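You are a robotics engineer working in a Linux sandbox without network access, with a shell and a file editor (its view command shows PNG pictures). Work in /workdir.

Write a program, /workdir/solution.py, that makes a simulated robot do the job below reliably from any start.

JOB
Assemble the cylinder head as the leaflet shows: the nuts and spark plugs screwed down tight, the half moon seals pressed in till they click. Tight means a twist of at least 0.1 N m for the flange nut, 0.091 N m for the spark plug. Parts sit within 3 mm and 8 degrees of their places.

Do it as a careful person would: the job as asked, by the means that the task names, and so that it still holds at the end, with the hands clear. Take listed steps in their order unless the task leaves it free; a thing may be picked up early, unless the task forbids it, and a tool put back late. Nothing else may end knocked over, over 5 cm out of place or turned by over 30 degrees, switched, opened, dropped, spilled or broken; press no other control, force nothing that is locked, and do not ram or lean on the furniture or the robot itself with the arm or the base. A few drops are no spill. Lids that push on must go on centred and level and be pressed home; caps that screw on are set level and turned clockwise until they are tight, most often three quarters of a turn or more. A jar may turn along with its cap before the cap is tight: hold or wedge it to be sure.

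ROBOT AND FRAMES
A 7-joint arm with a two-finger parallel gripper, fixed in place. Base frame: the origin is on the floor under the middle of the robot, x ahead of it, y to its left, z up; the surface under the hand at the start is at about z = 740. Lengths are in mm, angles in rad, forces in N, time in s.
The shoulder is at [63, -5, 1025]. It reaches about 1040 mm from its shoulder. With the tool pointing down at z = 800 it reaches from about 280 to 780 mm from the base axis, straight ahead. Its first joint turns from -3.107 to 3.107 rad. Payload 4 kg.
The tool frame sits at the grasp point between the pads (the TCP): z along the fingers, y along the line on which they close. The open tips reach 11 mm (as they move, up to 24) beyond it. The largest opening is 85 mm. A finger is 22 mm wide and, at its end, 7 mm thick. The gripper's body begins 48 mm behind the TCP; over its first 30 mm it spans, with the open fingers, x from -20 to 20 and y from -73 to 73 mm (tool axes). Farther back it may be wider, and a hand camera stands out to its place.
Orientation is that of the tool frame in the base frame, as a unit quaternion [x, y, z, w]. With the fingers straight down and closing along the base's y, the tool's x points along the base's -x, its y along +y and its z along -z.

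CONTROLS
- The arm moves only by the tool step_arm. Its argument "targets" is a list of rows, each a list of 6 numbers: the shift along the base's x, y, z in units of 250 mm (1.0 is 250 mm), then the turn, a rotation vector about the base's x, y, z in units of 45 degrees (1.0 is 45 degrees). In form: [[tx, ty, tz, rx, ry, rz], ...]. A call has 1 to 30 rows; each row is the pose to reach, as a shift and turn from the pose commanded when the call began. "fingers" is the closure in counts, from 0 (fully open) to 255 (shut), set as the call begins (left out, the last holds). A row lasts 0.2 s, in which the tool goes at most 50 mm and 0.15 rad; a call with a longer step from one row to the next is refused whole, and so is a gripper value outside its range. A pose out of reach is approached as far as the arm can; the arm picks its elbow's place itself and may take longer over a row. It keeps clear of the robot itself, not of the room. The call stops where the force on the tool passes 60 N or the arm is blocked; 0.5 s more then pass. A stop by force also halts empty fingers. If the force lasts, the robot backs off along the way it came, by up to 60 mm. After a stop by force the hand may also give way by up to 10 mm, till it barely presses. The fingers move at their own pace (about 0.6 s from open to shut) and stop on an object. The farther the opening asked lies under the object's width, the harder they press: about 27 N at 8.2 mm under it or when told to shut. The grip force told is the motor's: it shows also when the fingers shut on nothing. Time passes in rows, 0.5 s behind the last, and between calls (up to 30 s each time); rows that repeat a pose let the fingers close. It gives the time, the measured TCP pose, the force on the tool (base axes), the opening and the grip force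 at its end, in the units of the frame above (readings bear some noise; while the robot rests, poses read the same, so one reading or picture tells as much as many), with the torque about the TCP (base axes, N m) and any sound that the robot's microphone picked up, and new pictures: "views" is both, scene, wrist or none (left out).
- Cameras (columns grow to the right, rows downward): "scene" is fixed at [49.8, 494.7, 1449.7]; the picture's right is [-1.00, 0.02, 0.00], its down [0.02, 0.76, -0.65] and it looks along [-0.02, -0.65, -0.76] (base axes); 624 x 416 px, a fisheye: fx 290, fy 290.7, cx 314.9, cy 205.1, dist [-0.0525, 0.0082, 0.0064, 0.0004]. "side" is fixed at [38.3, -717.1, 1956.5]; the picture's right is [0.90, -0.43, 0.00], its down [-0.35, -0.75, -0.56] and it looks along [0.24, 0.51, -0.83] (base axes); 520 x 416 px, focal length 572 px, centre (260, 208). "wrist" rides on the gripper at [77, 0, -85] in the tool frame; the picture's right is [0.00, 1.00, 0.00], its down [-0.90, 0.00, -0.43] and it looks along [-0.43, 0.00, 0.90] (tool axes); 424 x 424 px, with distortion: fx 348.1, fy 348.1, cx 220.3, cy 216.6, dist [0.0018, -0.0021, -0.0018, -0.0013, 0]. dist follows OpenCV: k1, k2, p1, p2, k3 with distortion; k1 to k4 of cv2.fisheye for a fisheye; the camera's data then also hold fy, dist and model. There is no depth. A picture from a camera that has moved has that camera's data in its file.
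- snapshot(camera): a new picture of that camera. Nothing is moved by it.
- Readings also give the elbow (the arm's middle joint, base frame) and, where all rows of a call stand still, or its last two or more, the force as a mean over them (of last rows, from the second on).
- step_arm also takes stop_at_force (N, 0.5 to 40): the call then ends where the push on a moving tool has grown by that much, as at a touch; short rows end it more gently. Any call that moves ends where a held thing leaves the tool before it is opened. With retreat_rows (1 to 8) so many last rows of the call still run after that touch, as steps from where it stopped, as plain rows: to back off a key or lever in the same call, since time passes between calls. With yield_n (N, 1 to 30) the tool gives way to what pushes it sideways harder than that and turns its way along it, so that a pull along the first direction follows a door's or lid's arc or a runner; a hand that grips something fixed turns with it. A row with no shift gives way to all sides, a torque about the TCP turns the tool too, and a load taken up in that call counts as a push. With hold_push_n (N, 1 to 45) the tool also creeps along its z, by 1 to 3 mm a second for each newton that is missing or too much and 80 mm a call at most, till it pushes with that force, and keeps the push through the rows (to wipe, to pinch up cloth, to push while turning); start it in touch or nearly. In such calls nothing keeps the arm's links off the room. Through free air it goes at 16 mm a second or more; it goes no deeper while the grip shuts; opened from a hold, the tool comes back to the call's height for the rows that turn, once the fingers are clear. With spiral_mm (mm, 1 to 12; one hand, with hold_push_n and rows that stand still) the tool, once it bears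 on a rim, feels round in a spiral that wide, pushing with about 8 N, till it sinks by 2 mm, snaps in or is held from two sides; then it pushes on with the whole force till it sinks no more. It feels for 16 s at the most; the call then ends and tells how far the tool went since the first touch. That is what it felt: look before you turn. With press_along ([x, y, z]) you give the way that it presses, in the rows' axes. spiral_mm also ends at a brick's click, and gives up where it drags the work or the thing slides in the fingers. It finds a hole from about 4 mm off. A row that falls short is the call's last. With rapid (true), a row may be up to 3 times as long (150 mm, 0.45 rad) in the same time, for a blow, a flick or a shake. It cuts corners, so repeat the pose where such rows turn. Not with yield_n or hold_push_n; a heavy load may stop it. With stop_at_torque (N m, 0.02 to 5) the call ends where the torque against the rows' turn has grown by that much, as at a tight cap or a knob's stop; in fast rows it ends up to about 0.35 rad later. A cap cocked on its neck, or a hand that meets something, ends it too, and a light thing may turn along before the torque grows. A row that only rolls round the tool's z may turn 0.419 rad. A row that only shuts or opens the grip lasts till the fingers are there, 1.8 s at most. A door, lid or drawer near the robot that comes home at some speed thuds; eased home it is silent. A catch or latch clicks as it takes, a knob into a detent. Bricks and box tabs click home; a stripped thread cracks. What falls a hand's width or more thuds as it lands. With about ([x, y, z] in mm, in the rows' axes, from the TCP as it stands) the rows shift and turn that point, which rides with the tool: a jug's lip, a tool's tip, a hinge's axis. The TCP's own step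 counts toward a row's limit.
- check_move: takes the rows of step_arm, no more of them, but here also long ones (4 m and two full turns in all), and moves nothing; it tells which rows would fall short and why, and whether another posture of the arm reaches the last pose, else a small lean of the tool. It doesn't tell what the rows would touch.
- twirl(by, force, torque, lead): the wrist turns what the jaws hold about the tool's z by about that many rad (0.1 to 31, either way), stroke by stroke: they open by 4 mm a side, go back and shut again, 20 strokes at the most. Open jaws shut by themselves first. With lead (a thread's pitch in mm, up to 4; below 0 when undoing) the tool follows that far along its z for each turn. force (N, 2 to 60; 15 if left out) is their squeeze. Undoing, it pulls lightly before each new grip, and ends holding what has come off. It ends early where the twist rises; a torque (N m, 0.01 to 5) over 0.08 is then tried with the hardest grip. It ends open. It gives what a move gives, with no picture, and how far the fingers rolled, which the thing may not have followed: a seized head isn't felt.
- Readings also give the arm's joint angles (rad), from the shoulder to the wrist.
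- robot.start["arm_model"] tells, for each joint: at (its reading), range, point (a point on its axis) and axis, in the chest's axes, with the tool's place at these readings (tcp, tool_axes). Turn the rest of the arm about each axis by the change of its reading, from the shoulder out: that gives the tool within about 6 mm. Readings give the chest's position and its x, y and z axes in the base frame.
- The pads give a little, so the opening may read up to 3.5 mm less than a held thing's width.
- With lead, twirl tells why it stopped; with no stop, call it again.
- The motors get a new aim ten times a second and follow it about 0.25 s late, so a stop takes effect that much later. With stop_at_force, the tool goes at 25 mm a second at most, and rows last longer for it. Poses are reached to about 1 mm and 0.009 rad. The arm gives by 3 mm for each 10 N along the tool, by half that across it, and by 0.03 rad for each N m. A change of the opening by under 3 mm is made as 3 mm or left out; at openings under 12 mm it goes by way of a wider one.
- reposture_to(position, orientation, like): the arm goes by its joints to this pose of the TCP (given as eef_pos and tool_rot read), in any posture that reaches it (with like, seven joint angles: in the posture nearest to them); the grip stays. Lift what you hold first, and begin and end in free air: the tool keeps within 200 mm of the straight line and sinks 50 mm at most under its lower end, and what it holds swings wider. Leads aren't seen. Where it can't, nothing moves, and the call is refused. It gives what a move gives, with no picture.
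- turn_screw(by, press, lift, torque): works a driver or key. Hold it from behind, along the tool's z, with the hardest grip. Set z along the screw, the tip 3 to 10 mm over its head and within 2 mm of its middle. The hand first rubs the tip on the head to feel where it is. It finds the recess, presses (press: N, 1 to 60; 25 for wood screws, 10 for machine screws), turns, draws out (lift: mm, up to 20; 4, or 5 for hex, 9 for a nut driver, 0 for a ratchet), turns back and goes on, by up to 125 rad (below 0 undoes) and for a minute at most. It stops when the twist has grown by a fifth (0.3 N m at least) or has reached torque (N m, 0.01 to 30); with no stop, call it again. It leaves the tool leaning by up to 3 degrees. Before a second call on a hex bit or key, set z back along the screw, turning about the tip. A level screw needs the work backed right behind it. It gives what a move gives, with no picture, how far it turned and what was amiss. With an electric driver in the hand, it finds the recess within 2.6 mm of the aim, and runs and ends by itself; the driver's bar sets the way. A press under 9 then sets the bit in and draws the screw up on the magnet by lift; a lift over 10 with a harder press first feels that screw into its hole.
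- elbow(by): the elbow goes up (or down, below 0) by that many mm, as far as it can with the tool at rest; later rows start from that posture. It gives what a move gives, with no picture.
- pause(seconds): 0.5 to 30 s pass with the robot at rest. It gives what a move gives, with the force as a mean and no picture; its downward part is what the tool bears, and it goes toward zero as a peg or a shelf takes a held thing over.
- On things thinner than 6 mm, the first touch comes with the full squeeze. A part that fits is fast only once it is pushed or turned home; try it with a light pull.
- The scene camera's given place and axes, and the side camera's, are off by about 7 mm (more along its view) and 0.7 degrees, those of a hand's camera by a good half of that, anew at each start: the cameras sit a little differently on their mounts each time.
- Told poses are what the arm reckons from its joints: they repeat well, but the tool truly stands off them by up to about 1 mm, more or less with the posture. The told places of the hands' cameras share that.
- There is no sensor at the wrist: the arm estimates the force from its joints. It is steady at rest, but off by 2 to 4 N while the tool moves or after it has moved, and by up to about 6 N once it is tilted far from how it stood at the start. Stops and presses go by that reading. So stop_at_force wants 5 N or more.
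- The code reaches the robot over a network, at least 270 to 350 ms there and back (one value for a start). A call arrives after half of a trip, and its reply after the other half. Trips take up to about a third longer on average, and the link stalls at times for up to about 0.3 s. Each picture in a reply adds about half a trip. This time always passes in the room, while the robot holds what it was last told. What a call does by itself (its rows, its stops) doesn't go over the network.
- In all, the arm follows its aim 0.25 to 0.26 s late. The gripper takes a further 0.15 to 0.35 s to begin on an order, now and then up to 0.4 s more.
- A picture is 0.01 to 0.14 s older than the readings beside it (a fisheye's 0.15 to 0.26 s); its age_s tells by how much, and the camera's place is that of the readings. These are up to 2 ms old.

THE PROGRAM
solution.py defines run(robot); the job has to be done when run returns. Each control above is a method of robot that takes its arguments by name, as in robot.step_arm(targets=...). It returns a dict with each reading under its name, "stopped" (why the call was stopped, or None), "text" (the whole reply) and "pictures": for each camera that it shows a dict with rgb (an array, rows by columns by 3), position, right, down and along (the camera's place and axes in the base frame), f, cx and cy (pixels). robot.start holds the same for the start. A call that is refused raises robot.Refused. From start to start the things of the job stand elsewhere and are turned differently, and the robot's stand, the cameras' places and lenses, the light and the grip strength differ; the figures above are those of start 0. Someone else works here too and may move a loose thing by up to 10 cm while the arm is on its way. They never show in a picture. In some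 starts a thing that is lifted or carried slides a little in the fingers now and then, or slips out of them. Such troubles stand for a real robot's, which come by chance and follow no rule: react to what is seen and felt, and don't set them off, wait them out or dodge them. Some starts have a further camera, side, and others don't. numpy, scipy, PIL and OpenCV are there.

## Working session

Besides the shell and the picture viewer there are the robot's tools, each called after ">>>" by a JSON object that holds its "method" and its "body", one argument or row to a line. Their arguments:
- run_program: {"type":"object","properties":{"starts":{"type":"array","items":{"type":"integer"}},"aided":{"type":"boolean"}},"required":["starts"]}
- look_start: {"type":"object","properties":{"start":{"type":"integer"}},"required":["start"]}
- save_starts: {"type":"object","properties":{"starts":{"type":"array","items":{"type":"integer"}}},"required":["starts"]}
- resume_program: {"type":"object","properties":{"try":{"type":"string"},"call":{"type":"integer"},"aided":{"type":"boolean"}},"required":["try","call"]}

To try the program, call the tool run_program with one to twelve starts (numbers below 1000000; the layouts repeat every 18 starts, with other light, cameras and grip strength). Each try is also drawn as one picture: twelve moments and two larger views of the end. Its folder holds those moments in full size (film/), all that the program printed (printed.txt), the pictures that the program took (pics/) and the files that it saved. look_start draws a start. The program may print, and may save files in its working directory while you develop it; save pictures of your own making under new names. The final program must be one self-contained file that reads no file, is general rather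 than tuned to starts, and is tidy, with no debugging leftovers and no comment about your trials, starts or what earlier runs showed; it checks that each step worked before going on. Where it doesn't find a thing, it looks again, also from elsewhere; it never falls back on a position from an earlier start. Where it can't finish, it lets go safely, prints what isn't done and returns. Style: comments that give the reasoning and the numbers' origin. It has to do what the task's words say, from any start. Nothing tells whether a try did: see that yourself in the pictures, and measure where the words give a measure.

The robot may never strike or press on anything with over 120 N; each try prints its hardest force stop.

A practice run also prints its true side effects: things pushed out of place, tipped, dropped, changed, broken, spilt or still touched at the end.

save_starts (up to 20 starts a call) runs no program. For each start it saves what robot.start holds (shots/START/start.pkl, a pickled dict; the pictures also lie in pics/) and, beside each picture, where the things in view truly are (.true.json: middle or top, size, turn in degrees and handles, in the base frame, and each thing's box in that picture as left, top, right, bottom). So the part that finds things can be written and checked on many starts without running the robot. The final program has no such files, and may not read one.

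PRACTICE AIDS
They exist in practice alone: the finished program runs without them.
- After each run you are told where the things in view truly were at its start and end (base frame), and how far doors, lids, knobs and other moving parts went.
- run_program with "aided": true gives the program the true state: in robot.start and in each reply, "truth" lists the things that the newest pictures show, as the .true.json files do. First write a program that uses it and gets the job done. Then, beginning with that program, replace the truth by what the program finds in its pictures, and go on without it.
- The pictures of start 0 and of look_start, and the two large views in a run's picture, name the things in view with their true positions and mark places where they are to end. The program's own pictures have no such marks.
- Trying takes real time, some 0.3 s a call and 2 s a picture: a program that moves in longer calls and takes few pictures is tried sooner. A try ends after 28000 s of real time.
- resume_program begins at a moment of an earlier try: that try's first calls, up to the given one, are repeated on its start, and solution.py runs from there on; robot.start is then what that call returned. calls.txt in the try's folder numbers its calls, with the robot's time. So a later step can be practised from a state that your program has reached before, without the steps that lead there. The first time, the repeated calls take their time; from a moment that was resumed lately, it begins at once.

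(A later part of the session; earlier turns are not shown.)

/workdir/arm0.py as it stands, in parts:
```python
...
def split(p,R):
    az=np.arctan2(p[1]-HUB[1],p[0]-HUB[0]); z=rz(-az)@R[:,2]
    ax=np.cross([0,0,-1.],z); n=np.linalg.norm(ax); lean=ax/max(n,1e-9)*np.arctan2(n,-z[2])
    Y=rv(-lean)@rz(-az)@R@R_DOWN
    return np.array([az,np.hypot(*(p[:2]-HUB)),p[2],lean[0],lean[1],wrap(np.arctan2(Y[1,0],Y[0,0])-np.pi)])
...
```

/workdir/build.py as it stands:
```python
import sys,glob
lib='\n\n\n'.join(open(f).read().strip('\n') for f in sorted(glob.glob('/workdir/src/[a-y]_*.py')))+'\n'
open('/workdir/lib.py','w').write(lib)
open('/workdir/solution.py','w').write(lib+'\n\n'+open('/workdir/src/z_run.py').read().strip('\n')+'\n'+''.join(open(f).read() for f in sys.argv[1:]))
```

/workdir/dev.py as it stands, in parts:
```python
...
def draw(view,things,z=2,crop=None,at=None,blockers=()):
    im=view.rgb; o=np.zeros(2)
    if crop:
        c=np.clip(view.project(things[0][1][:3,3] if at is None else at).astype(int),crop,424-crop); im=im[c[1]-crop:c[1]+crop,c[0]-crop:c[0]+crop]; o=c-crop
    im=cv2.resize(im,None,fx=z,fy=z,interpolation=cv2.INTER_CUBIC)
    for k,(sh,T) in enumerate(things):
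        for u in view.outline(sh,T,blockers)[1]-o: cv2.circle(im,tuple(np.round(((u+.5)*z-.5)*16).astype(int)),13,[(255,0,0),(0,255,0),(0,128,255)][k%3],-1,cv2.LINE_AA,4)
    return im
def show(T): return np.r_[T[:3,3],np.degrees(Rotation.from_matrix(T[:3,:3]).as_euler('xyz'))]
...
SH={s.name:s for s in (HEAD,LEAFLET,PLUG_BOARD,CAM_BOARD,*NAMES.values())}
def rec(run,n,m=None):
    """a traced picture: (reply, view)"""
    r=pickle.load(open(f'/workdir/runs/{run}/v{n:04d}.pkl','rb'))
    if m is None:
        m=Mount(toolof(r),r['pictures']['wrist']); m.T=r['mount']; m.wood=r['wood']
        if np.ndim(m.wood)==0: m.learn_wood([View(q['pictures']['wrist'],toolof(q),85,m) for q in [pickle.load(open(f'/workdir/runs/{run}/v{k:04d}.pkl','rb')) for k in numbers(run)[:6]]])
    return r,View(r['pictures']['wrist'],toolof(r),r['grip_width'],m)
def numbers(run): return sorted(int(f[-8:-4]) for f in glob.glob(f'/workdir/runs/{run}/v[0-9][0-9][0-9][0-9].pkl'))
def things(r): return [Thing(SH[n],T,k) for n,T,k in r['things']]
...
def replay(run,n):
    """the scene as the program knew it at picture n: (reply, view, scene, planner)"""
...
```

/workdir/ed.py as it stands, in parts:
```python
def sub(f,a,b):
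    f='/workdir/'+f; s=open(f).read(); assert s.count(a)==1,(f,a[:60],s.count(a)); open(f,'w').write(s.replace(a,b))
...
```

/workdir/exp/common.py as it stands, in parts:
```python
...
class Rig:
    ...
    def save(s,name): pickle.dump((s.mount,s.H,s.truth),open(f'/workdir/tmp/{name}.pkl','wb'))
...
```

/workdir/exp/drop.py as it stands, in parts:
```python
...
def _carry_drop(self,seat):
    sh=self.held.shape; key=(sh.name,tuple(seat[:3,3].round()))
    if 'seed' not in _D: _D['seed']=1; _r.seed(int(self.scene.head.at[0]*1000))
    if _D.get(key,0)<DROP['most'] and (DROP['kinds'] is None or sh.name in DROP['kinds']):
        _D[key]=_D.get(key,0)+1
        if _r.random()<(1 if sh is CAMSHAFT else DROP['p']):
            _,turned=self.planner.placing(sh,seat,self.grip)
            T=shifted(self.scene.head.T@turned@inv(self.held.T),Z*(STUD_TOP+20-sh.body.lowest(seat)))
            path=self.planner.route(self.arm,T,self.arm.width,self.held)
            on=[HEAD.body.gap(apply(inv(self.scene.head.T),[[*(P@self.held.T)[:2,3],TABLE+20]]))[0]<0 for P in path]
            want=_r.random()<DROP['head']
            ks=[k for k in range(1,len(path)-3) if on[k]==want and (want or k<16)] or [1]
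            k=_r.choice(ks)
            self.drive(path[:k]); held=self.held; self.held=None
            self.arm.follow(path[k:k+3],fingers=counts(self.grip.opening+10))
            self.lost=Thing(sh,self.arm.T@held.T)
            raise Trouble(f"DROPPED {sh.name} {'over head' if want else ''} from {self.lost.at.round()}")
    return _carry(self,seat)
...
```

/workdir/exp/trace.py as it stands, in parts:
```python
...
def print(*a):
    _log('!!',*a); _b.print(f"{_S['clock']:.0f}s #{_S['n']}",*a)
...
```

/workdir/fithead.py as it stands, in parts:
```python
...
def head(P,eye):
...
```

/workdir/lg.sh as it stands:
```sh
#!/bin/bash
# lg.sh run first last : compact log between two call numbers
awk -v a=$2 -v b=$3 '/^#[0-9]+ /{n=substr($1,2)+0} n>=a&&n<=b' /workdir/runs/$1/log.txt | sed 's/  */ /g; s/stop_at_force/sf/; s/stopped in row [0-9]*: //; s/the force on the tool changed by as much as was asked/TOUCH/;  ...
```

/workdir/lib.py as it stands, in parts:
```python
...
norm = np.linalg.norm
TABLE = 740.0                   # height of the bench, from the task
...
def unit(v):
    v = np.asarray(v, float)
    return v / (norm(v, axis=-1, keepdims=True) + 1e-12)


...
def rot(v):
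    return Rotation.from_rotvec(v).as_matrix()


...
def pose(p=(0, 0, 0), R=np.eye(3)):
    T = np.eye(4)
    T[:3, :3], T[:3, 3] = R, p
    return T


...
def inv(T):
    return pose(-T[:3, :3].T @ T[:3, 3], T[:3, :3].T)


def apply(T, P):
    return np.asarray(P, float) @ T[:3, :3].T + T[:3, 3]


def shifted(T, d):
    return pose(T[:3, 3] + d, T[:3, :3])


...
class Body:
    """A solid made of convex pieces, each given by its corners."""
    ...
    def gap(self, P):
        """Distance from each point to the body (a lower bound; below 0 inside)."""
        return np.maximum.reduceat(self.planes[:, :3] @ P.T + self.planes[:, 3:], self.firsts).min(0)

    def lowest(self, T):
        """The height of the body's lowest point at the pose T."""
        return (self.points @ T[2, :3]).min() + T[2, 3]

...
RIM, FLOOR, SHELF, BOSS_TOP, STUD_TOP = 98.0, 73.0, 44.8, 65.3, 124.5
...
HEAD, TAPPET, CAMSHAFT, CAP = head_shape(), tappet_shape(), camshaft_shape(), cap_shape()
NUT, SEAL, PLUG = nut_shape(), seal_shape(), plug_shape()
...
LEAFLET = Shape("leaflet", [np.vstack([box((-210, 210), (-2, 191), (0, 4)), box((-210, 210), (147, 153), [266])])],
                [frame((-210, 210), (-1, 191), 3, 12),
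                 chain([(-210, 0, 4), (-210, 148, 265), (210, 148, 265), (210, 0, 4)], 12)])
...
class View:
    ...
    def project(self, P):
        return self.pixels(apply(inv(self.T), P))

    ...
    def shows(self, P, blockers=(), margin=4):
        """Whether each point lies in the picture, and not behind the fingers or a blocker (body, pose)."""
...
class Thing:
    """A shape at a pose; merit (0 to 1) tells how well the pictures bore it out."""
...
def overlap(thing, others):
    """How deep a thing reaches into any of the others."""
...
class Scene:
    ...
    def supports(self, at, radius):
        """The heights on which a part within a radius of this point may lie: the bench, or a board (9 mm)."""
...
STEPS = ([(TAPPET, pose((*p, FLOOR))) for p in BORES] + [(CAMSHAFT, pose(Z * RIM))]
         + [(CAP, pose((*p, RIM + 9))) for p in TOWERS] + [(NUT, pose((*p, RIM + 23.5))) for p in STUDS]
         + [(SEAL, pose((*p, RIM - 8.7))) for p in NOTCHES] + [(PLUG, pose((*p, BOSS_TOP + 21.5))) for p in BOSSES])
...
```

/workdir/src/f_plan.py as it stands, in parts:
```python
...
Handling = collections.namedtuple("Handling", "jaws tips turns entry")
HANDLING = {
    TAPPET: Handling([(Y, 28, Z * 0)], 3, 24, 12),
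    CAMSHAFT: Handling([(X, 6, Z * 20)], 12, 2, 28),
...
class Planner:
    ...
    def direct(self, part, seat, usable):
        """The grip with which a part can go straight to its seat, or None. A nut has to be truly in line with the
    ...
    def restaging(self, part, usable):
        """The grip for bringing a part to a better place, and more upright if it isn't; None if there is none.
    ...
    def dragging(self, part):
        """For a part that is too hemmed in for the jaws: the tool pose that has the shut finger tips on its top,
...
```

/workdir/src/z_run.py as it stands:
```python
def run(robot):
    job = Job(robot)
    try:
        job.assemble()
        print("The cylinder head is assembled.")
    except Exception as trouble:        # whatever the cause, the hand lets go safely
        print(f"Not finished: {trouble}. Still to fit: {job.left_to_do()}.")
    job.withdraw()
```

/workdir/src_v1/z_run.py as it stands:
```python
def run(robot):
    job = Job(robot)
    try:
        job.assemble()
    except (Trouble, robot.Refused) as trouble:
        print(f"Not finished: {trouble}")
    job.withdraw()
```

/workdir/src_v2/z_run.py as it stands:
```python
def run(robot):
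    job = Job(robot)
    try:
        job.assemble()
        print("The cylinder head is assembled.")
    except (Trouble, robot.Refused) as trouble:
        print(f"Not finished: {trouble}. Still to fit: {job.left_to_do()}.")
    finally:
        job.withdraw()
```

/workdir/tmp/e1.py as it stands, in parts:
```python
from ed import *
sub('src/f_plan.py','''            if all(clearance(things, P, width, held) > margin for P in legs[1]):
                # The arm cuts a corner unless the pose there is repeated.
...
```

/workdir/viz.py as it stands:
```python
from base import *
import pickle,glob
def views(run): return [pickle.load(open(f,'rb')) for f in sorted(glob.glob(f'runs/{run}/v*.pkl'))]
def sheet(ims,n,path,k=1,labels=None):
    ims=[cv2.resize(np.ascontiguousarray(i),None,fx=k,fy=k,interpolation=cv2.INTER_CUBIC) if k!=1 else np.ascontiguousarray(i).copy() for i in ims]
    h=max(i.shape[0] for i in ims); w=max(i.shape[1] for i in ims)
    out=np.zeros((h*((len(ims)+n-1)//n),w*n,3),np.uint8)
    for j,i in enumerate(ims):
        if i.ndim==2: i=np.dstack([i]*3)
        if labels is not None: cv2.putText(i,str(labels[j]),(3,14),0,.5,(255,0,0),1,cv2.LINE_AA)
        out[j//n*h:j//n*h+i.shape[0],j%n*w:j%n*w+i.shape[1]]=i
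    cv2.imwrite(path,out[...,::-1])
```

```bash
cd /workdir && cat > exp/t58.py <<'E'
# rectified view of the leaflet from the best pictures of some runs
import sys; sys.path.insert(0,'exp')
from dev import *
out=[]
for run in sys.argv[1:]:
    c=[]
    for n in numbers(run):
        r,v=rec(run,n) if n>15 else (None,None)
        if not r: continue
        L=[t for t in things(r) if t.shape is LEAFLET]
        if not L: continue
        T=L[0].T
        u,w=np.meshgrid(np.linspace(-210,210,15),np.linspace(0,1,10))
        P=apply(T,np.stack([u,148*w,4+261*w],-1).reshape(-1,3))
        s=v.shows(P).mean(); nrm=T[:3,:3]@unit([0,-261,148]); eye=v.T[:3,3]-P.mean(0)
        c.append((s*max(0,unit(eye)@nrm)/norm(eye),n,T))
    _,n,T=max(c,key=lambda c:c[0]); r,v=rec(run,n)
    u,w=np.meshgrid(np.linspace(-210,210,840),np.linspace(1,0,600))
    uv=v.project(apply(T,np.stack([u,148*w,4+261*w],-1))).astype(np.float32)
    out.append(cv2.remap(v.rgb,uv,None,cv2.INTER_CUBIC)); print(run,n)
from PIL import Image
Image.fromarray(np.vstack([np.hstack(out[:2]),np.hstack(out[2:4])])).save('tmp/a.png')
E
./py exp/t58.py 040_start45 040_start46 040_start47 040_start61
```

```text
040_start45 168
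040_start46 119
040_start47 186
040_start61 234
```

View /workdir/tmp/a.png

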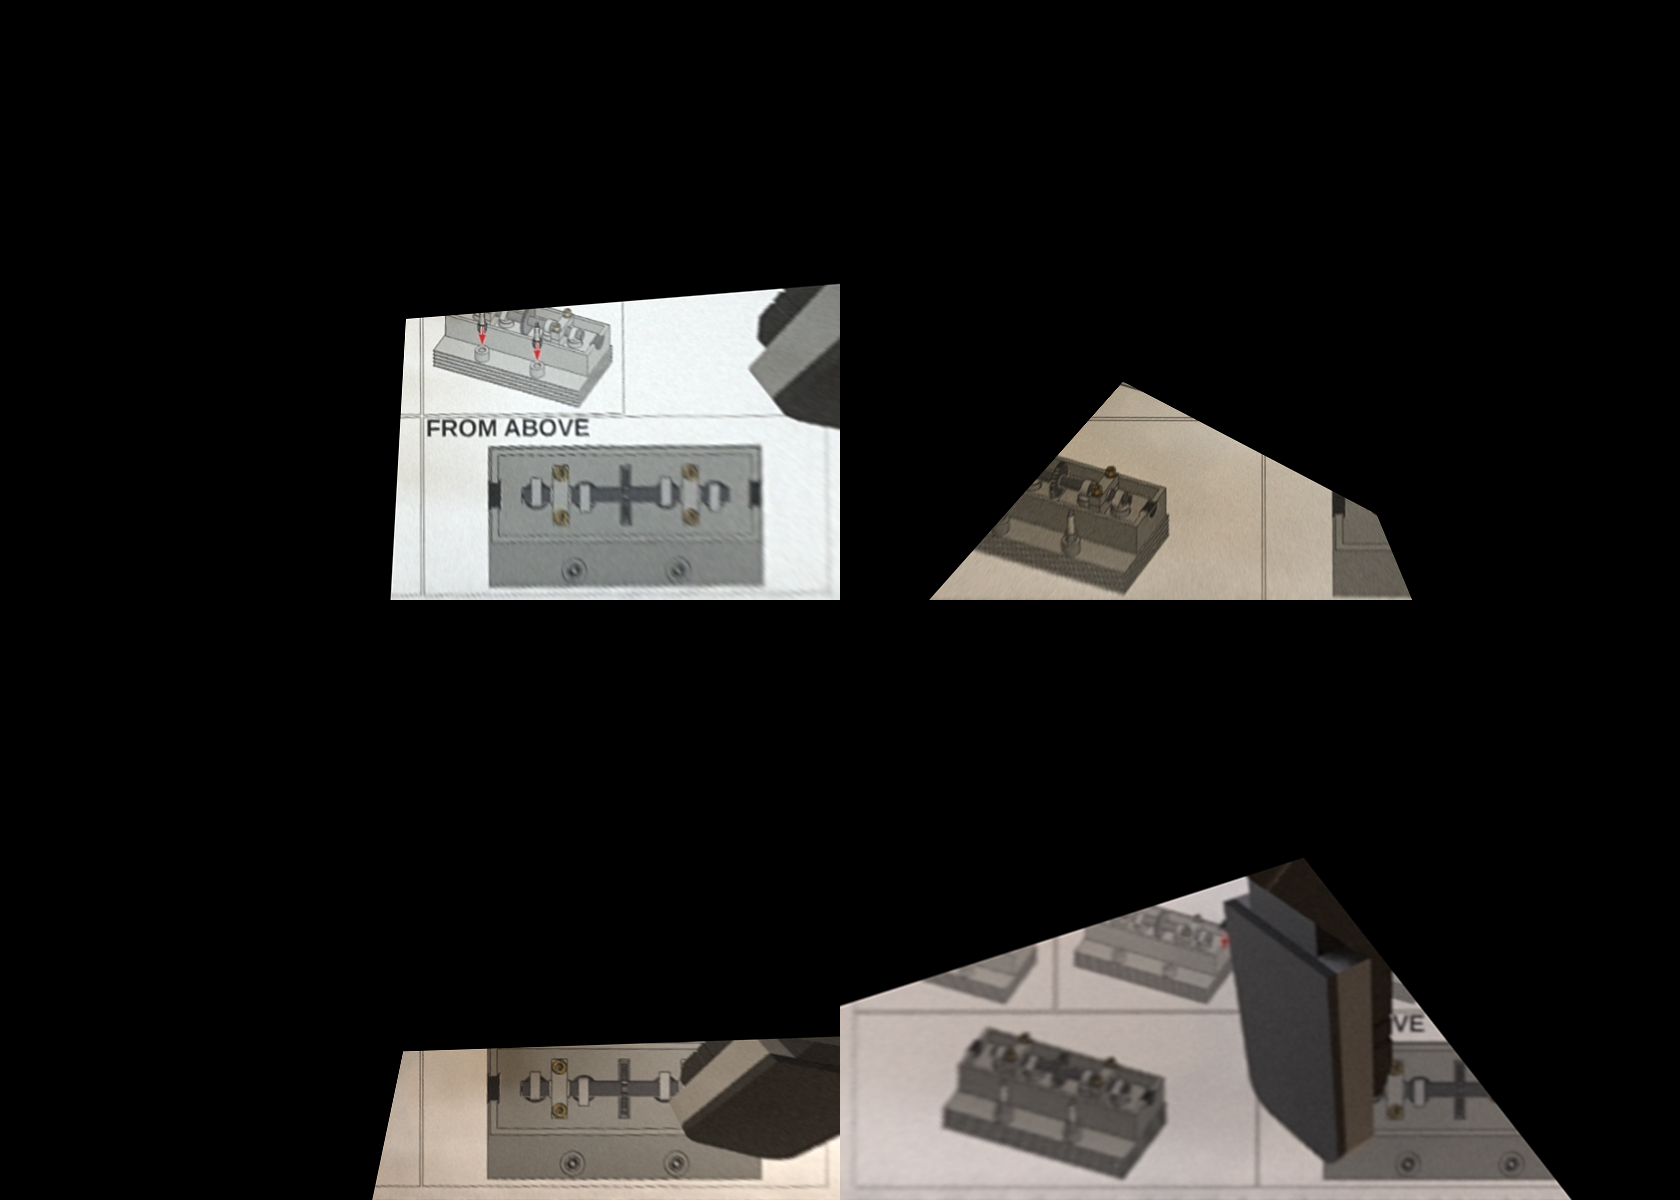

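```bash
cd /workdir && sed -i 's/^DROP=dict(.*/DROP=dict(p=0.45,head=0.0,kinds=None,most=1)/' exp/drop.py && sed -i 's/(want or k<16)/(want or k<40)/' exp/drop.py && ./py build.py exp/trace.py exp/drop.py
```

```text
(no output)
```

>>> {"method": "run_program", "body": {
  "starts": [79,62,63,66,69,72],
  "aided": true
}}

```text
start 79: the program ran to its end; ended at 2089 s after 364 calls; force stops 0; side effects: none; picture: runs/041_start79/film.png
truly, at the start (base frame, mm): cylinder head middle [441.0, -119.0, 803.0], turned 97.0 degrees; bucket tappet middle [416.0, 196.0, 761.0], turned -89.0 degrees; bucket tappet middle [402.0, 138.0, 761.0], turned -171.0 degrees; bucket tappet middle [481.0, 196.0, 761.0], turned -89.0 degrees; bucket tappet middle [481.0, 126.0, 761.0], turned -89.0 degrees; camshaft middle [450.0, -385.0, 781.0], turned 0.0 degrees; cam bearing cap middle [588.0, -519.0, 758.0], turned 33.0 degrees; cam bearing cap middle [467.0, -583.0, 749.0], turned 63.0 degrees; flange nut middle [433.0, -456.0, 754.0], turned -77.0 degrees; flange nut middle [390.0, -630.0, 745.0], turned -159.0 degrees; flange nut middle [302.0, -582.0, 745.0], turned -156.0 degrees; flange nut middle [461.0, -497.0, 754.0], turned 140.0 degrees; spark plug middle [341.0, 195.0, 782.0], turned -89.0 degrees; spark plug middle [341.0, 125.0, 782.0], turned -89.0 degrees; half moon seal middle [601.0, 254.0, 749.0], turned -164.0 degrees; half moon seal middle [604.0, 112.0, 749.0], turned 33.0 degrees
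truly, at the end (base frame, mm): cylinder head middle [441.0, -118.0, 803.0], turned 97.0 degrees; bucket tappet middle [429.0, -223.0, 813.0], turned 156.0 degrees; bucket tappet middle [405.0, -19.0, 813.0], turned 59.0 degrees; bucket tappet middle [422.0, -168.0, 813.0], turned 159.0 degrees; bucket tappet middle [411.0, -74.0, 813.0], turned 178.0 degrees; camshaft middle [417.0, -121.0, 838.0], turned 97.0 degrees; cam bearing cap middle [425.0, -196.0, 847.0], turned -83.0 degrees; cam bearing cap middle [408.0, -46.0, 847.0], turned 96.0 degrees; flange nut middle [450.0, -192.0, 862.0], turned -69.0 degrees; flange nut middle [401.0, -198.0, 862.0], turned -132.0 degrees; flange nut middle [433.0, -43.0, 862.0], turned -130.0 degrees; flange nut middle [383.0, -49.0, 862.0], turned 168.0 degrees; spark plug middle [509.0, -170.0, 827.0], turned -159.0 degrees; spark plug middle [495.0, -51.0, 827.0], turned -112.0 degrees; half moon seal middle [434.0, -271.0, 830.0], turned 96.0 degrees; half moon seal middle [399.0, 29.0, 830.0], turned -83.0 degrees
105s #25 Trying again: DROPPED tappet  from [432. 102. 901.].
215s #60 Trying again: the tappet slipped out of the jaws.
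246s #71 Trying again: DROPPED tappet  from [401. 137. 901.].
368s #112 Trying again: DROPPED camshaft  from [ 440. -303.  918.].
825s #199 Trying again: DROPPED flange nut  from [ 456. -470.  895.].
1082s #227 Trying again: DROPPED flange nut  from [ 515. -325.  895.].
2086s #363 The cylinder head is assembled.
2089s #364 end

start 62: the program ran to its end; ended at 2399 s after 455 calls; force stops 0; side effects: none; picture: runs/041_start62/film.png
truly, at the start (base frame, mm): cylinder head middle [370.0, 342.0, 803.0], turned -57.0 degrees; bucket tappet middle [146.0, 565.0, 761.0], turned -124.0 degrees; bucket tappet middle [205.0, 523.0, 761.0], turned -45.0 degrees; bucket tappet middle [202.0, 619.0, 761.0], turned -45.0 degrees; bucket tappet middle [231.0, 567.0, 761.0], turned 75.0 degrees; camshaft middle [590.0, 187.0, 781.0], turned 45.0 degrees; cam bearing cap middle [718.0, 87.0, 756.0], turned 18.0 degrees; cam bearing cap middle [683.0, -8.0, 749.0], turned 133.0 degrees; flange nut middle [651.0, 156.0, 754.0], turned -45.0 degrees; flange nut middle [784.0, 187.0, 754.0], turned 47.0 degrees; flange nut middle [463.0, 149.0, 745.0], turned 53.0 degrees; flange nut middle [752.0, 218.0, 754.0], turned -17.0 degrees; spark plug middle [103.0, 520.0, 782.0], turned -45.0 degrees; spark plug middle [152.0, 470.0, 782.0], turned -45.0 degrees; half moon seal middle [474.0, 445.0, 749.0], turned 32.0 degrees; half moon seal middle [27.0, 550.0, 749.0], turned -180.0 degrees
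truly, at the end (base frame, mm): cylinder head middle [370.0, 342.0, 803.0], turned -57.0 degrees; bucket tappet middle [446.0, 269.0, 813.0], turned 48.0 degrees; bucket tappet middle [335.0, 442.0, 813.0], turned 27.0 degrees; bucket tappet middle [416.0, 315.0, 813.0], turned 18.0 degrees; bucket tappet middle [365.0, 395.0, 813.0], turned 165.0 degrees; camshaft middle [391.0, 355.0, 838.0], turned 123.0 degrees; cam bearing cap middle [432.0, 292.0, 847.0], turned 123.0 degrees; cam bearing cap middle [349.0, 418.0, 847.0], turned -57.0 degrees; flange nut middle [371.0, 432.0, 862.0], turned -44.0 degrees; flange nut middle [452.0, 306.0, 862.0], turned 59.0 degrees; flange nut middle [410.0, 278.0, 862.0], turned 136.0 degrees; flange nut middle [329.0, 404.0, 862.0], turned 17.0 degrees; spark plug middle [286.0, 359.0, 827.0], turned -56.0 degrees; spark plug middle [351.0, 258.0, 827.0], turned 150.0 degrees; half moon seal middle [309.0, 482.0, 830.0], turned -57.0 degrees; half moon seal middle [473.0, 228.0, 830.0], turned 123.0 degrees
110s #25 Trying again: DROPPED tappet  from [312. 457. 901.].
240s #63 Trying again: the tappet is no longer where it was.
361s #101 Trying again: DROPPED tappet  from [197. 581. 902.].
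464s #133 Trying again: DROPPED camshaft  from [590. 188. 919.].
550s #161 Trying again: DROPPED bearing cap  from [410. 457. 905.].
1706s #311 Trying again: DROPPED half moon seal  from [ 85. 537. 898.].
1828s #351 Trying again: DROPPED half moon seal  from [527. 319. 900.].
2169s #422 Trying again: DROPPED spark plug  from [242. 424. 924.].
2397s #454 The cylinder head is assembled.
2399s #455 end

start 63: the program ran to its end; ended at 2879 s after 510 calls; force stops 0; side effects: none; picture: runs/041_start63/film.png
truly, at the start (base frame, mm): cylinder head middle [443.0, 21.0, 803.0], turned -88.0 degrees; bucket tappet middle [408.0, 336.0, 761.0], turned 93.0 degrees; bucket tappet middle [417.0, 293.0, 761.0], turned -91.0 degrees; bucket tappet middle [486.0, 348.0, 761.0], turned -102.0 degrees; bucket tappet middle [482.0, 292.0, 761.0], turned -91.0 degrees; camshaft middle [450.0, -235.0, 781.0], turned 0.0 degrees; cam bearing cap middle [307.0, 45.0, 749.0], turned -53.0 degrees; cam bearing cap middle [570.0, -457.0, 749.0], turned -142.0 degrees; flange nut middle [426.0, -311.0, 754.0], turned 111.0 degrees; flange nut middle [355.0, -176.0, 745.0], turned -174.0 degrees; flange nut middle [502.0, -450.0, 745.0], turned -123.0 degrees; flange nut middle [280.0, -259.0, 745.0], turned -137.0 degrees; spark plug middle [343.0, 364.0, 782.0], turned -91.0 degrees; spark plug middle [342.0, 294.0, 782.0], turned -91.0 degrees; half moon seal middle [561.0, 108.0, 749.0], turned -144.0 degrees; half moon seal middle [377.0, 229.0, 749.0], turned 134.0 degrees
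truly, at the end (base frame, mm): cylinder head middle [443.0, 21.0, 803.0], turned -88.0 degrees; bucket tappet middle [465.0, 69.0, 813.0], turned 126.0 degrees; bucket tappet middle [469.0, -25.0, 813.0], turned 137.0 degrees; bucket tappet middle [506.0, 198.0, 754.0], turned 96.0 degrees; bucket tappet middle [463.0, 124.0, 813.0], turned -49.0 degrees; camshaft middle [467.0, 22.0, 838.0], turned 92.0 degrees; cam bearing cap middle [471.0, -54.0, 847.0], turned -88.0 degrees; cam bearing cap middle [464.0, 97.0, 847.0], turned 92.0 degrees; flange nut middle [439.0, 96.0, 862.0], turned 153.0 degrees; flange nut middle [445.0, -54.0, 862.0], turned -133.0 degrees; flange nut middle [489.0, 98.0, 862.0], turned -76.0 degrees; flange nut middle [495.0, -52.0, 862.0], turned -138.0 degrees; spark plug middle [384.0, -42.0, 827.0], turned -147.0 degrees; spark plug middle [379.0, 78.0, 827.0], turned -117.0 degrees; half moon seal middle [461.0, 173.0, 830.0], turned -88.0 degrees; half moon seal middle [474.0, -129.0, 830.0], turned -88.0 degrees
119s #26 Trying again: DROPPED tappet  from [480. 291. 901.].
236s #64 Trying again: DROPPED tappet  from [488. 337. 903.].
315s #88 Trying again: DROPPED tappet  from [560.  86. 901.].
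333s #93 Trying again: a tappet lies where the hand can't get at it.
364s #96 Trying again: a tappet lies where the hand can't get at it.
600s #148 Trying again: a tappet lies where the hand can't get at it.
630s #151 Trying again: a tappet lies where the hand can't get at it.
665s #154 Trying again: a tappet lies where the hand can't get at it.
698s #157 Trying again: a tappet lies where the hand can't get at it.
733s #160 Trying again: a tappet lies where the hand can't get at it.
769s #163 Trying again: a tappet lies where the hand can't get at it.
798s #166 Trying again: a tappet lies where the hand can't get at it.
824s #169 Trying again: a tappet lies where the hand can't get at it.
848s #172 Trying again: a tappet lies where the hand can't get at it.
878s #173 STUCK the tappet could not be fitted
916s #185 Trying again: DROPPED camshaft  from [ 450. -235.  919.].
1010s #214 Trying again: DROPPED bearing cap  from [559.  71. 903.].
1120s #245 Trying again: the bearing cap slipped out of the jaws.
1500s #313 Trying again: DROPPED flange nut  from [ 502. -421.  895.].
1760s #342 Trying again: DROPPED flange nut  from [ 279. -258.  895.].
2399s #431 Trying again: DROPPED half moon seal  from [554. 217. 898.].
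2531s #475 Trying again: DROPPED spark plug  from [341. 293. 925.].
2876s #509 The cylinder head is assembled.
2879s #510 end

start 66: the program ran to its end; ended at 2120 s after 393 calls; force stops 0; side effects: spark plug broken; picture: runs/041_start66/film.png
truly, at the start (base frame, mm): cylinder head middle [341.0, 354.0, 803.0], turned -45.0 degrees; bucket tappet middle [86.0, 573.0, 761.0], turned -47.0 degrees; bucket tappet middle [145.0, 529.0, 761.0], turned 7.0 degrees; bucket tappet middle [133.0, 617.0, 761.0], turned -47.0 degrees; bucket tappet middle [181.0, 566.0, 761.0], turned -47.0 degrees; camshaft middle [520.0, 187.0, 781.0], turned 45.0 degrees; cam bearing cap middle [585.0, -13.0, 749.0], turned -119.0 degrees; cam bearing cap middle [632.0, 67.0, 755.0], turned -130.0 degrees; flange nut middle [567.0, 110.0, 754.0], turned -145.0 degrees; flange nut middle [546.0, -54.0, 745.0], turned -25.0 degrees; flange nut middle [522.0, 374.0, 745.0], turned -109.0 degrees; flange nut middle [449.0, 16.0, 745.0], turned -89.0 degrees; spark plug middle [32.0, 521.0, 782.0], turned -47.0 degrees; spark plug middle [80.0, 470.0, 782.0], turned -47.0 degrees; half moon seal middle [217.0, 708.0, 750.0], turned -25.0 degrees; half moon seal middle [158.0, 346.0, 749.0], turned -121.0 degrees
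truly, at the end (base frame, mm): cylinder head middle [341.0, 354.0, 803.0], turned -45.0 degrees; bucket tappet middle [324.0, 403.0, 813.0], turned 2.0 degrees; bucket tappet middle [391.0, 338.0, 813.0], turned 59.0 degrees; bucket tappet middle [431.0, 299.0, 813.0], turned -168.0 degrees; bucket tappet middle [285.0, 443.0, 813.0], turned 15.0 degrees; camshaft middle [357.0, 371.0, 838.0], turned 135.0 degrees; cam bearing cap middle [410.0, 318.0, 847.0], turned 135.0 degrees; cam bearing cap middle [304.0, 424.0, 847.0], turned -45.0 degrees; flange nut middle [287.0, 406.0, 862.0], turned -91.0 degrees; flange nut middle [322.0, 441.0, 862.0], turned 88.0 degrees; flange nut middle [429.0, 336.0, 862.0], turned -154.0 degrees; flange nut middle [393.0, 300.0, 862.0], turned -92.0 degrees; spark plug middle [255.0, 352.0, 827.0], turned -74.0 degrees; spark plug middle [-5795.0, -5384.0, -59982.0], turned 148.0 degrees; half moon seal middle [250.0, 477.0, 830.0], turned -45.0 degrees; half moon seal middle [465.0, 265.0, 830.0], turned -45.0 degrees
108s #25 Trying again: DROPPED tappet  from [153. 596. 902.].
328s #93 Trying again: DROPPED camshaft  from [505. 204. 919.].
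411s #121 Trying again: DROPPED bearing cap  from [558. 109. 903.].
564s #172 Trying again: DROPPED flange nut  from [410. 184. 894.].
1562s #264 Trying again: DROPPED half moon seal  from [164. 352. 898.].
1986s #355 Trying again: DROPPED spark plug  from [100. 454. 924.].
2117s #392 STUCK no spark plug is to be found
2117s #392 The cylinder head is assembled.
2120s #393 end

start 69: the program ran to its end; ended at 2439 s after 451 calls; force stops 0; side effects: none; picture: runs/041_start69/film.png
truly, at the start (base frame, mm): cylinder head middle [439.0, 294.0, 803.0], turned -47.0 degrees; bucket tappet middle [214.0, 527.0, 761.0], turned -100.0 degrees; bucket tappet middle [240.0, 488.0, 761.0], turned -45.0 degrees; bucket tappet middle [237.0, 583.0, 761.0], turned -45.0 degrees; bucket tappet middle [286.0, 534.0, 761.0], turned -45.0 degrees; camshaft middle [624.0, 151.0, 781.0], turned 47.0 degrees; cam bearing cap middle [677.0, -41.0, 749.0], turned 65.0 degrees; cam bearing cap middle [765.0, 129.0, 758.0], turned -134.0 degrees; flange nut middle [706.0, 134.0, 754.0], turned 133.0 degrees; flange nut middle [427.0, 123.0, 745.0], turned 137.0 degrees; flange nut middle [619.0, 27.0, 754.0], turned 57.0 degrees; flange nut middle [859.0, 175.0, 745.0], turned -70.0 degrees; spark plug middle [138.0, 484.0, 782.0], turned -45.0 degrees; spark plug middle [187.0, 435.0, 782.0], turned -45.0 degrees; half moon seal middle [213.0, 353.0, 749.0], turned 22.0 degrees; half moon seal middle [489.0, 461.0, 749.0], turned -129.0 degrees
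truly, at the end (base frame, mm): cylinder head middle [439.0, 294.0, 803.0], turned -47.0 degrees; bucket tappet middle [488.0, 276.0, 813.0], turned -170.0 degrees; bucket tappet middle [526.0, 235.0, 813.0], turned -162.0 degrees; bucket tappet middle [424.0, 345.0, 813.0], turned 11.0 degrees; bucket tappet middle [386.0, 386.0, 813.0], turned 26.0 degrees; camshaft middle [456.0, 311.0, 838.0], turned 133.0 degrees; cam bearing cap middle [405.0, 366.0, 847.0], turned 133.0 degrees; cam bearing cap middle [508.0, 255.0, 847.0], turned 133.0 degrees; flange nut middle [489.0, 238.0, 862.0], turned 85.0 degrees; flange nut middle [526.0, 272.0, 862.0], turned 83.0 degrees; flange nut middle [424.0, 383.0, 862.0], turned 47.0 degrees; flange nut middle [387.0, 349.0, 862.0], turned 25.0 degrees; spark plug middle [353.0, 296.0, 827.0], turned -137.0 degrees; spark plug middle [434.0, 208.0, 827.0], turned -107.0 degrees; half moon seal middle [559.0, 200.0, 830.0], turned -47.0 degrees; half moon seal middle [354.0, 422.0, 830.0], turned 133.0 degrees
159s #39 Trying again: DROPPED tappet  from [442. 361. 901.].
282s #78 Trying again: DROPPED tappet  from [551. 320. 901.].
372s #106 Trying again: DROPPED tappet  from [495. 409. 901.].
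497s #146 Trying again: DROPPED camshaft  from [562. 211. 919.].
999s #245 Trying again: DROPPED flange nut  from [669. 177. 895.].
1740s #312 Trying again: DROPPED half moon seal  from [483. 461. 898.].
1993s #387 Trying again: DROPPED spark plug  from [306. 346. 924.].
2248s #430 Trying again: DROPPED spark plug  from [243. 403. 924.].
2436s #450 The cylinder head is assembled.
2439s #451 end

start 72: the program ran to its end; ended at 2261 s after 406 calls; force stops 0; side effects: none; picture: runs/041_start72/film.png
truly, at the start (base frame, mm): cylinder head middle [389.0, 34.0, 803.0], turned 97.0 degrees; bucket tappet middle [406.0, 336.0, 761.0], turned -175.0 degrees; bucket tappet middle [404.0, 292.0, 761.0], turned -95.0 degrees; bucket tappet middle [475.0, 357.0, 761.0], turned -95.0 degrees; bucket tappet middle [451.0, 296.0, 761.0], turned 65.0 degrees; camshaft middle [450.0, -235.0, 781.0], turned 0.0 degrees; cam bearing cap middle [284.0, -329.0, 749.0], turned 0.0 degrees; cam bearing cap middle [532.0, -311.0, 758.0], turned -112.0 degrees; flange nut middle [456.0, -331.0, 754.0], turned -54.0 degrees; flange nut middle [577.0, -358.0, 754.0], turned -117.0 degrees; flange nut middle [374.0, -426.0, 745.0], turned -72.0 degrees; flange nut middle [541.0, -83.0, 745.0], turned 86.0 degrees; spark plug middle [335.0, 369.0, 782.0], turned -95.0 degrees; spark plug middle [329.0, 299.0, 782.0], turned -95.0 degrees; half moon seal middle [524.0, 219.0, 748.0], turned -94.0 degrees; half moon seal middle [581.0, 113.0, 749.0], turned 129.0 degrees
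truly, at the end (base frame, mm): cylinder head middle [389.0, 34.0, 803.0], turned 97.0 degrees; bucket tappet middle [371.0, -15.0, 813.0], turned 58.0 degrees; bucket tappet middle [354.0, 134.0, 813.0], turned -47.0 degrees; bucket tappet middle [377.0, -71.0, 813.0], turned 152.0 degrees; bucket tappet middle [360.0, 78.0, 813.0], turned 129.0 degrees; camshaft middle [365.0, 31.0, 838.0], turned 97.0 degrees; cam bearing cap middle [357.0, 106.0, 847.0], turned 96.0 degrees; cam bearing cap middle [374.0, -43.0, 847.0], turned -83.0 degrees; flange nut middle [332.0, 103.0, 862.0], turned -13.0 degrees; flange nut middle [399.0, -40.0, 862.0], turned -132.0 degrees; flange nut middle [382.0, 109.0, 862.0], turned -34.0 degrees; flange nut middle [349.0, -46.0, 862.0], turned 47.0 degrees; spark plug middle [444.0, 101.0, 827.0], turned -143.0 degrees; spark plug middle [458.0, -18.0, 827.0], turned -143.0 degrees; half moon seal middle [348.0, 181.0, 830.0], turned -84.0 degrees; half moon seal middle [383.0, -119.0, 830.0], turned -84.0 degrees
196s #52 Trying again: DROPPED tappet  from [442. 243. 901.].
269s #76 Trying again: DROPPED tappet  from [405. 292. 901.].
353s #104 Trying again: DROPPED camshaft  from [ 441. -208.  918.].
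438s #133 Trying again: DROPPED bearing cap  from [ 490. -146.  902.].
1718s #314 Trying again: DROPPED half moon seal  from [473. 205. 898.].
1816s #347 Trying again: DROPPED spark plug  from [437. 150. 924.].
2074s #384 Trying again: DROPPED spark plug  from [364. 320. 924.].
2258s #405 The cylinder head is assembled.
2261s #406 end
```

```bash
cd /workdir && ./lg.sh 041_start63 86 97 260; cat > tmp/v.py <<'E'
import sys; sys.path.insert(0,'exp')
from dev import *
from PIL import Image
run=sys.argv[1]; ims=[]
for n in map(int,sys.argv[2:]):
    r,v=rec(run,n); ims.append(draw(v,[(t.shape,t.T) for t in things(r)],z=2))
Image.fromarray(np.hstack(ims)).save('tmp/a.png')
E
ls runs/041_start63/ | grep -E 'v00(8|9)'
```

```text
#86 310s pick<_install_on 3 [-316.4 40.3 54.9] F [-0.4 0.6 -1.1] w 27.9 
#87 314s _carry_drop<set_in<_install_on 12 [-139.9 94.1 164.9] F [-2. -0.5 -1.3] w 27.9 
#88 315s _carry_drop<set_in<_install_on 3 {'fingers': 112} [-59.5 96.2 167.] F [0.2 -0.8 0.4] w 48.4 heard: thud
!! Trying again: DROPPED tappet from [560. 86. 901.].
#89 316s recover<_install_on 3 [-59.8 95.7 196.8] F [-0.2 -0.1 -0.3] w 48.4 
#90 319s go<look<search_near 6 [-71.5 163.5 222.7] F [-1. -1.7 0.2] w 85.2 PIC
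#91 323s go<look<search_near 17 [4.6 72.5 224.5] F [-0.6 0.6 0.] w 85.2 PIC
 scan: tappet [506. 199.2 753.1 89.4 -0.5 95.7] m0.68 TRUE d=[-0. -0.2 0.9] yaw 97.0 tilt 90
 seek: True
#92 328s go<look<look_closely 13 [-146.2 87.4 126.5] F [-0.3 -0.9 0.5] w 85.2 PIC
#93 333s go<look<look_closely 18 [-177.6 51.4 90.4] F [-0.6 -0.9 0.8] w 85.2 PIC
 puzzle_out: [506.02 199.18 753.09] tappet [505.9 198.7 753.7 -89.8 -79. -84.] m0.67 TRUE d=[0.1 0.3 0.3] yaw 97.0 tilt 90
 review: was tappet [506. 199.2 753.1 89.4 -0.5 95.7] m0.68 TRUE d=[-0. -0.2 0.9] yaw 97.0 tilt 90 
 now tappet [505.9 198.7 753.8 -89.8 -79. -84.] m0.67 TRUE d=[0.1 0.3 0.2] yaw 97.0 tilt 90
 direct: None
 restaging: None
 dragging: None
!! Trying again: a tappet lies where the hand can't get at it.
#94 358s recover<_install_on 2 [-176.9 50.5 120.7] F [0.5 0.4 -1.5] w 85.2 
#95 359s go<look<look_closely 2 [-177. 50.5 90.7] F [-1.2 0.1 0.5] w 85.2 PIC
#96 364s go<look<look_closely 18 [-146.2 87.6 128.1] F [-0.7 -0.2 0.9] w 85.2 PIC
 puzzle_out: [505.87 198.72 753.75] tappet [505.9 198.8 753.9 90. 66.1 -83.7] m0.66 TRUE d=[0.1 0.2 0.1] yaw 97.0 tilt 90
 review: was tappet [505.9 198.7 753.8 -89.8 -79. -84.] m0.67 TRUE d=[0.1 0.3 0.2] yaw 97.0 tilt 90 
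 now tappet [505.9 198.8 753.8 90. -79.9 -83.7] m0.66 TRUE d=[0.1 0.2 0.2] yaw 97.0 tilt 90
 direct: None
 restaging: None
 dragging: None
!! Trying again: a tappet lies where the hand can't get at it.
#97 388s recover<_install_on 2 [-142.5 93.1 157.7] F [-0. -0.5 -0.6] w 85.2 
v0080.pkl
v0081.pkl
v0082.pkl
v0083.pkl
v0085.pkl
v0090.pkl
v0091.pkl
v0092.pkl
v0093.pkl
v0095.pkl
v0096.pkl
v0098.pkl
v0099.pkl
```

```bash
cd /workdir && ./py tmp/v.py 041_start63 92 93
```

```text
(no output)
```

View /workdir/tmp/a.png

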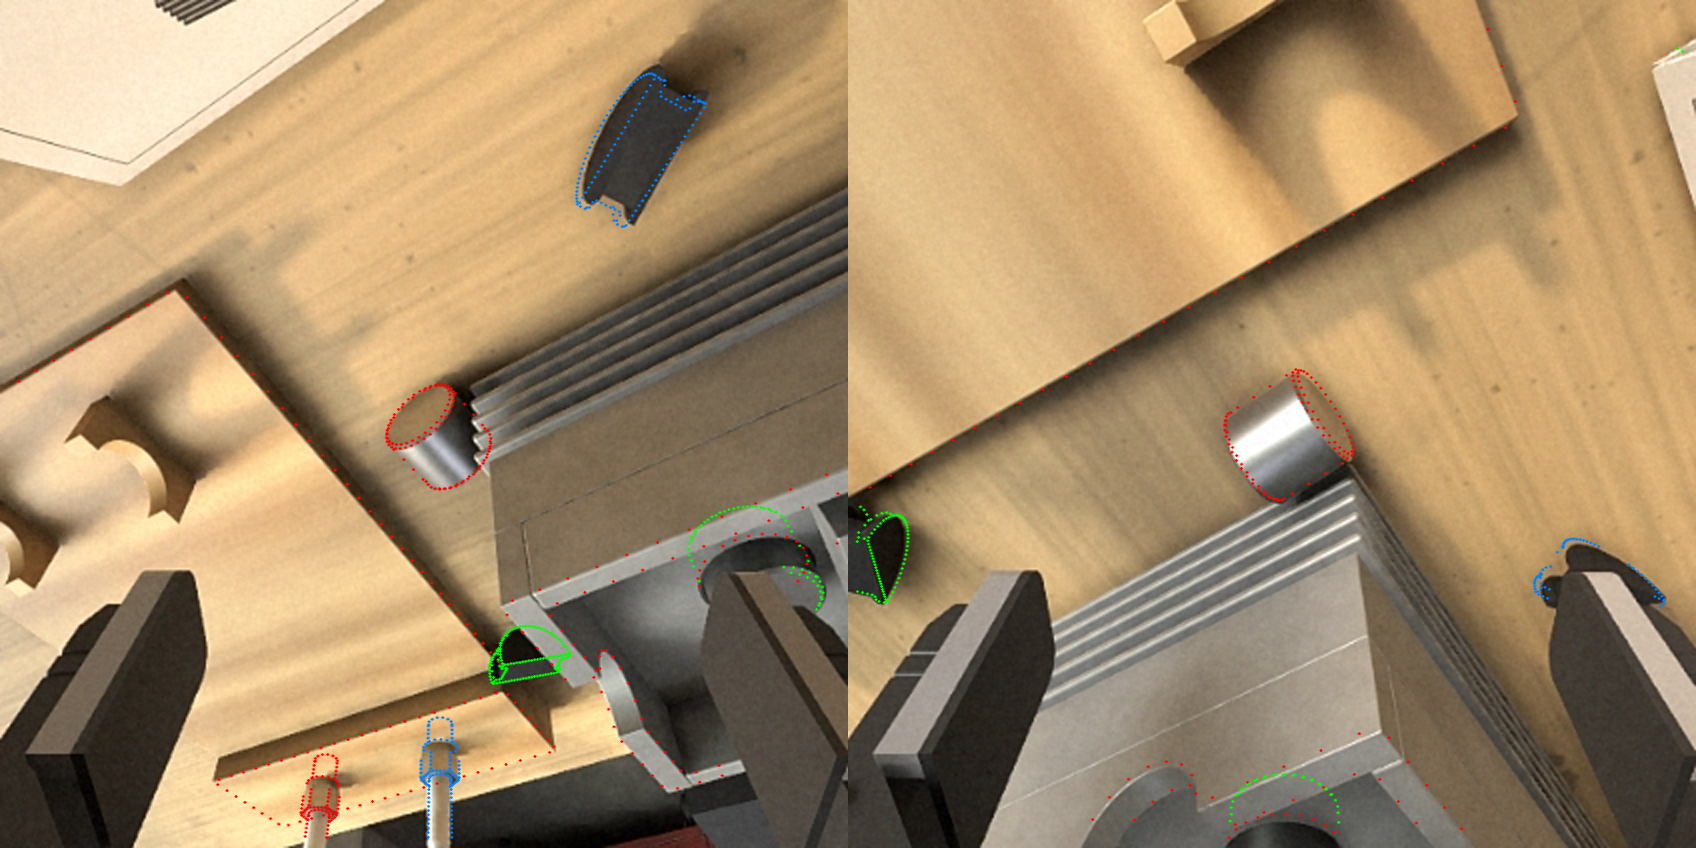

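```bash
cd /workdir && sed -n 40,80p dev.py; cat exp/t56.py | head -40; cat ed.py; cat py
```

```text
def things(r): return [Thing(SH[n],T,k) for n,T,k in r['things']]
def trueof(r,shape,p):
    L=[t for t in r.get('truth',[]) if NAMES.get(t['name']) is shape]
    return min(L,key=lambda t:norm(t['centre']-p)) if L else None
def replay(run,n):
    """the scene as the program knew it at picture n: (reply, view, scene, planner)"""
    r,v=rec(run,n); th=things(r)
    p=Plan.__new__(Plan); p.views=[]; p.cells=np.moveaxis(np.indices(p.SIZE),0,-1)*p.CELL+p.CORNER
    p.edges,p.__dict__['bare']=pickle.load(open(f'/workdir/runs/{run}/plan.pkl','rb'))
    sc=Scene(p,th[0]); k=1
    if 'fitted' in r: sc.fitted=[(SH[n],T) for n,T in r['fitted']]; k+=len(sc.fitted); sc.losses=r['losses']
    while 'fitted' not in r and k<len(th) and k<=len(STEPS) and th[k].shape is STEPS[k-1][0] and norm(apply(th[0].T,STEPS[k-1][1][:3,3])-th[k].at)<4: sc.fitted.append(STEPS[k-1]); k+=1
    sc.furniture=[t for t in th[k:] if t.shape in (LEAFLET,*BOARDS)]; sc.loose=[t for t in th[k:] if t not in sc.furniture]
    return r,v,sc,Planner(sc,v.mount)
# how much room the hand has for a nut on the floor of the cam box
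import sys; sys.path.insert(0,'exp')
from dev import *
from scipy.optimize import minimize
H=pose(Z*TABLE)
things=[Thing(HEAD,H)]+[Thing(s,H@T) for s,T in STEPS[:7]]
def room(p,x,opening,depth):
    yaw,a,b,sh=x
    a,b,sh=np.clip(a,-.6,.6),np.clip(b,-.35,.35),np.clip(sh,-7,7)
    R=rot(Z*yaw)@rot(Y*a)@rot(X*b)@np.diag([-1.,1,-1])
    T=tool_at(p+R[:,2]*depth+R[:,0]*sh,R[:,1],R[:,2],13)
    return min(clearance(things,T,opening),clearance(things,backed(T,12),opening))
side=int(sys.argv[1]); opening=int(sys.argv[2]); depth=float(sys.argv[3])
xs=list(range(12,60,7))+list(range(93,140,7))
print('     ',*[f'{x:5d}' for x in xs])
for y in (37,31,25,19,12,0):
    row=[]
    for x in xs:
        p=np.array([x,y*side,TABLE+80.])
        if overlap(Thing(NUT,pose(p)),things)>1: row.append('    .'); continue
        G=[(yaw,a,b,sh) for yaw in rad(range(0,180,30)) for a in (-.4,0,.4) for b in (-.25,0,.25) for sh in (-6,0,6)]
        G.sort(key=lambda g:-room(p,g,opening,depth))
        best=max(-minimize(lambda g:-room(p,g,opening,depth),g,method='Nelder-Mead',options=dict(maxfev=80,initial_simplex=np.array(g)+np.vstack([np.zeros(4),np.diag([.2,.15,.1,2])]))).fun for g in G[:2])
        row.append(f'{best:5.1f}')
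    print(f'{y*side:5d}',*row,flush=True)
def sub(f,a,b):
    f='/workdir/'+f; s=open(f).read(); assert s.count(a)==1,(f,a[:60],s.count(a)); open(f,'w').write(s.replace(a,b))
def cut(f,a,z,b):
    """replace from the start of a up to (not including) z"""
    f='/workdir/'+f; s=open(f).read(); assert s.count(a)==1,(f,a[:60],s.count(a)); i=s.index(a); j=s.index(z,i+1) if z else len(s); open(f,'w').write(s[:i]+b+s[j:])
#!/bin/bash
PYTHONPATH=/workdir:$PYTHONPATH exec python "$@"
```

```bash
cd /workdir && cp -r src src_bak_0700 && cat > tmp/e70.py <<'E'
from ed import *
sub('src/f_plan.py','TAPPET: Handling([(Y, 28, Z * 0)], 3, 24, 12),','TAPPET: Handling([(Y, 28, Z * 0), (Z, 24, Z * 0)], 3, 24, 12),')
E
./py tmp/e70.py && ./py build.py exp/trace.py && cat > exp/t59.py <<'E'
# parts lying against the head, the boards: how often can the hand get at them?
import sys; sys.path.insert(0,'exp')
from dev import *
rng=np.random.default_rng(int(sys.argv[1])); N=int(sys.argv[2])
runs=sorted(glob.glob('runs/040_*'))+sorted(glob.glob('runs/041_*'))
shapes=[SH[s] for s in sys.argv[3].split(',')] if len(sys.argv)>3 else [TAPPET,CAP,NUT,SEAL,PLUG]
fails=[]
for shape in shapes:
    res=collections.Counter()
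    for k in range(N):
        run=runs[rng.integers(len(runs))][5:]
        r,v,sc,pl=replay(run,numbers(run)[18])
        first=[s for s,_ in STEPS].index(shape); sc.fitted=STEPS[:first]
        sc.loose=[t for t in sc.loose if t.shape not in [s for s,_ in sc.fitted]]
        H=sc.head.T
        while True:
            tilt,_=shape.rests[rng.integers(min(len(shape.rests),3))]
            R=rot(Z*rng.uniform(0,6.3))@tilt
            if shape in (TAPPET,PLUG) and tilt[2,2]<.5 and rng.random()<.6: R=H[:3,:3]@rot(Z*(rng.integers(4)*np.pi/2+rng.normal()*.1))@tilt
            if shape is PLUG and tilt[2,2]>.5: continue
            p=apply(H,[rng.uniform(-200,200),rng.uniform(-140,95),0])
            q=apply(inv(H),p); shelf=abs(q[0])<150 and -100<q[1]<-55
            z=TABLE+SHELF if shelf else max(sc.supports(p,0)[:1] or [TABLE])
            T=pose(p,R); T=shifted(T,Z*(z-shape.body.lowest(T)))
            part=Thing(shape,T); up=Thing(shape,shifted(T,Z*1.5))
            if overlap(up,sc.things())>0.2: continue
            walls=Body(HEAD.body.pieces[1:]) if shelf else HEAD.body
            if walls.gap(apply(inv(H)@T,shape.body.points)).min()<6: break
        sc.loose.append(part); t=time.time()
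        how='direct' if pl.direct(part,STEPS[first][1],lambda g:True) else 'restage' if pl.restaging(part,lambda g:True) else 'drag' if pl.dragging(part) else 'NONE'
        res[how]+=1
        if how=='NONE': print('  ',shape.name,run,show(inv(H)@T).round(),'shelf'*shelf,flush=True); fails.append((run,shape.name,T))
    print(shape.name,dict(res),flush=True)
pickle.dump(fails,open(f'tmp/fails{sys.argv[1]}.pkl','wb'))
E
(timeout 550 ./py exp/t59.py 1 16 "tappet,bearing cap" > tmp/s1.txt 2>&1 &) ; timeout 550 ./py exp/t59.py 2 14 "flange nut,half moon seal,spark plug" > tmp/s2.txt 2>&1; cat tmp/s1.txt tmp/s2.txt
```

```text
Traceback (most recent call last):
  File "/workdir/exp/t59.py", line 32, in <module>
    if how=='NONE': print('  ',shape.name,run,show(inv(H)@T).round(),'shelf'*shelf,flush=True); fails.append((run,shape.name,T))
                                                                     ~~~~~~~^~~~~~
TypeError: can't multiply sequence by non-int of type 'numpy.bool'
```

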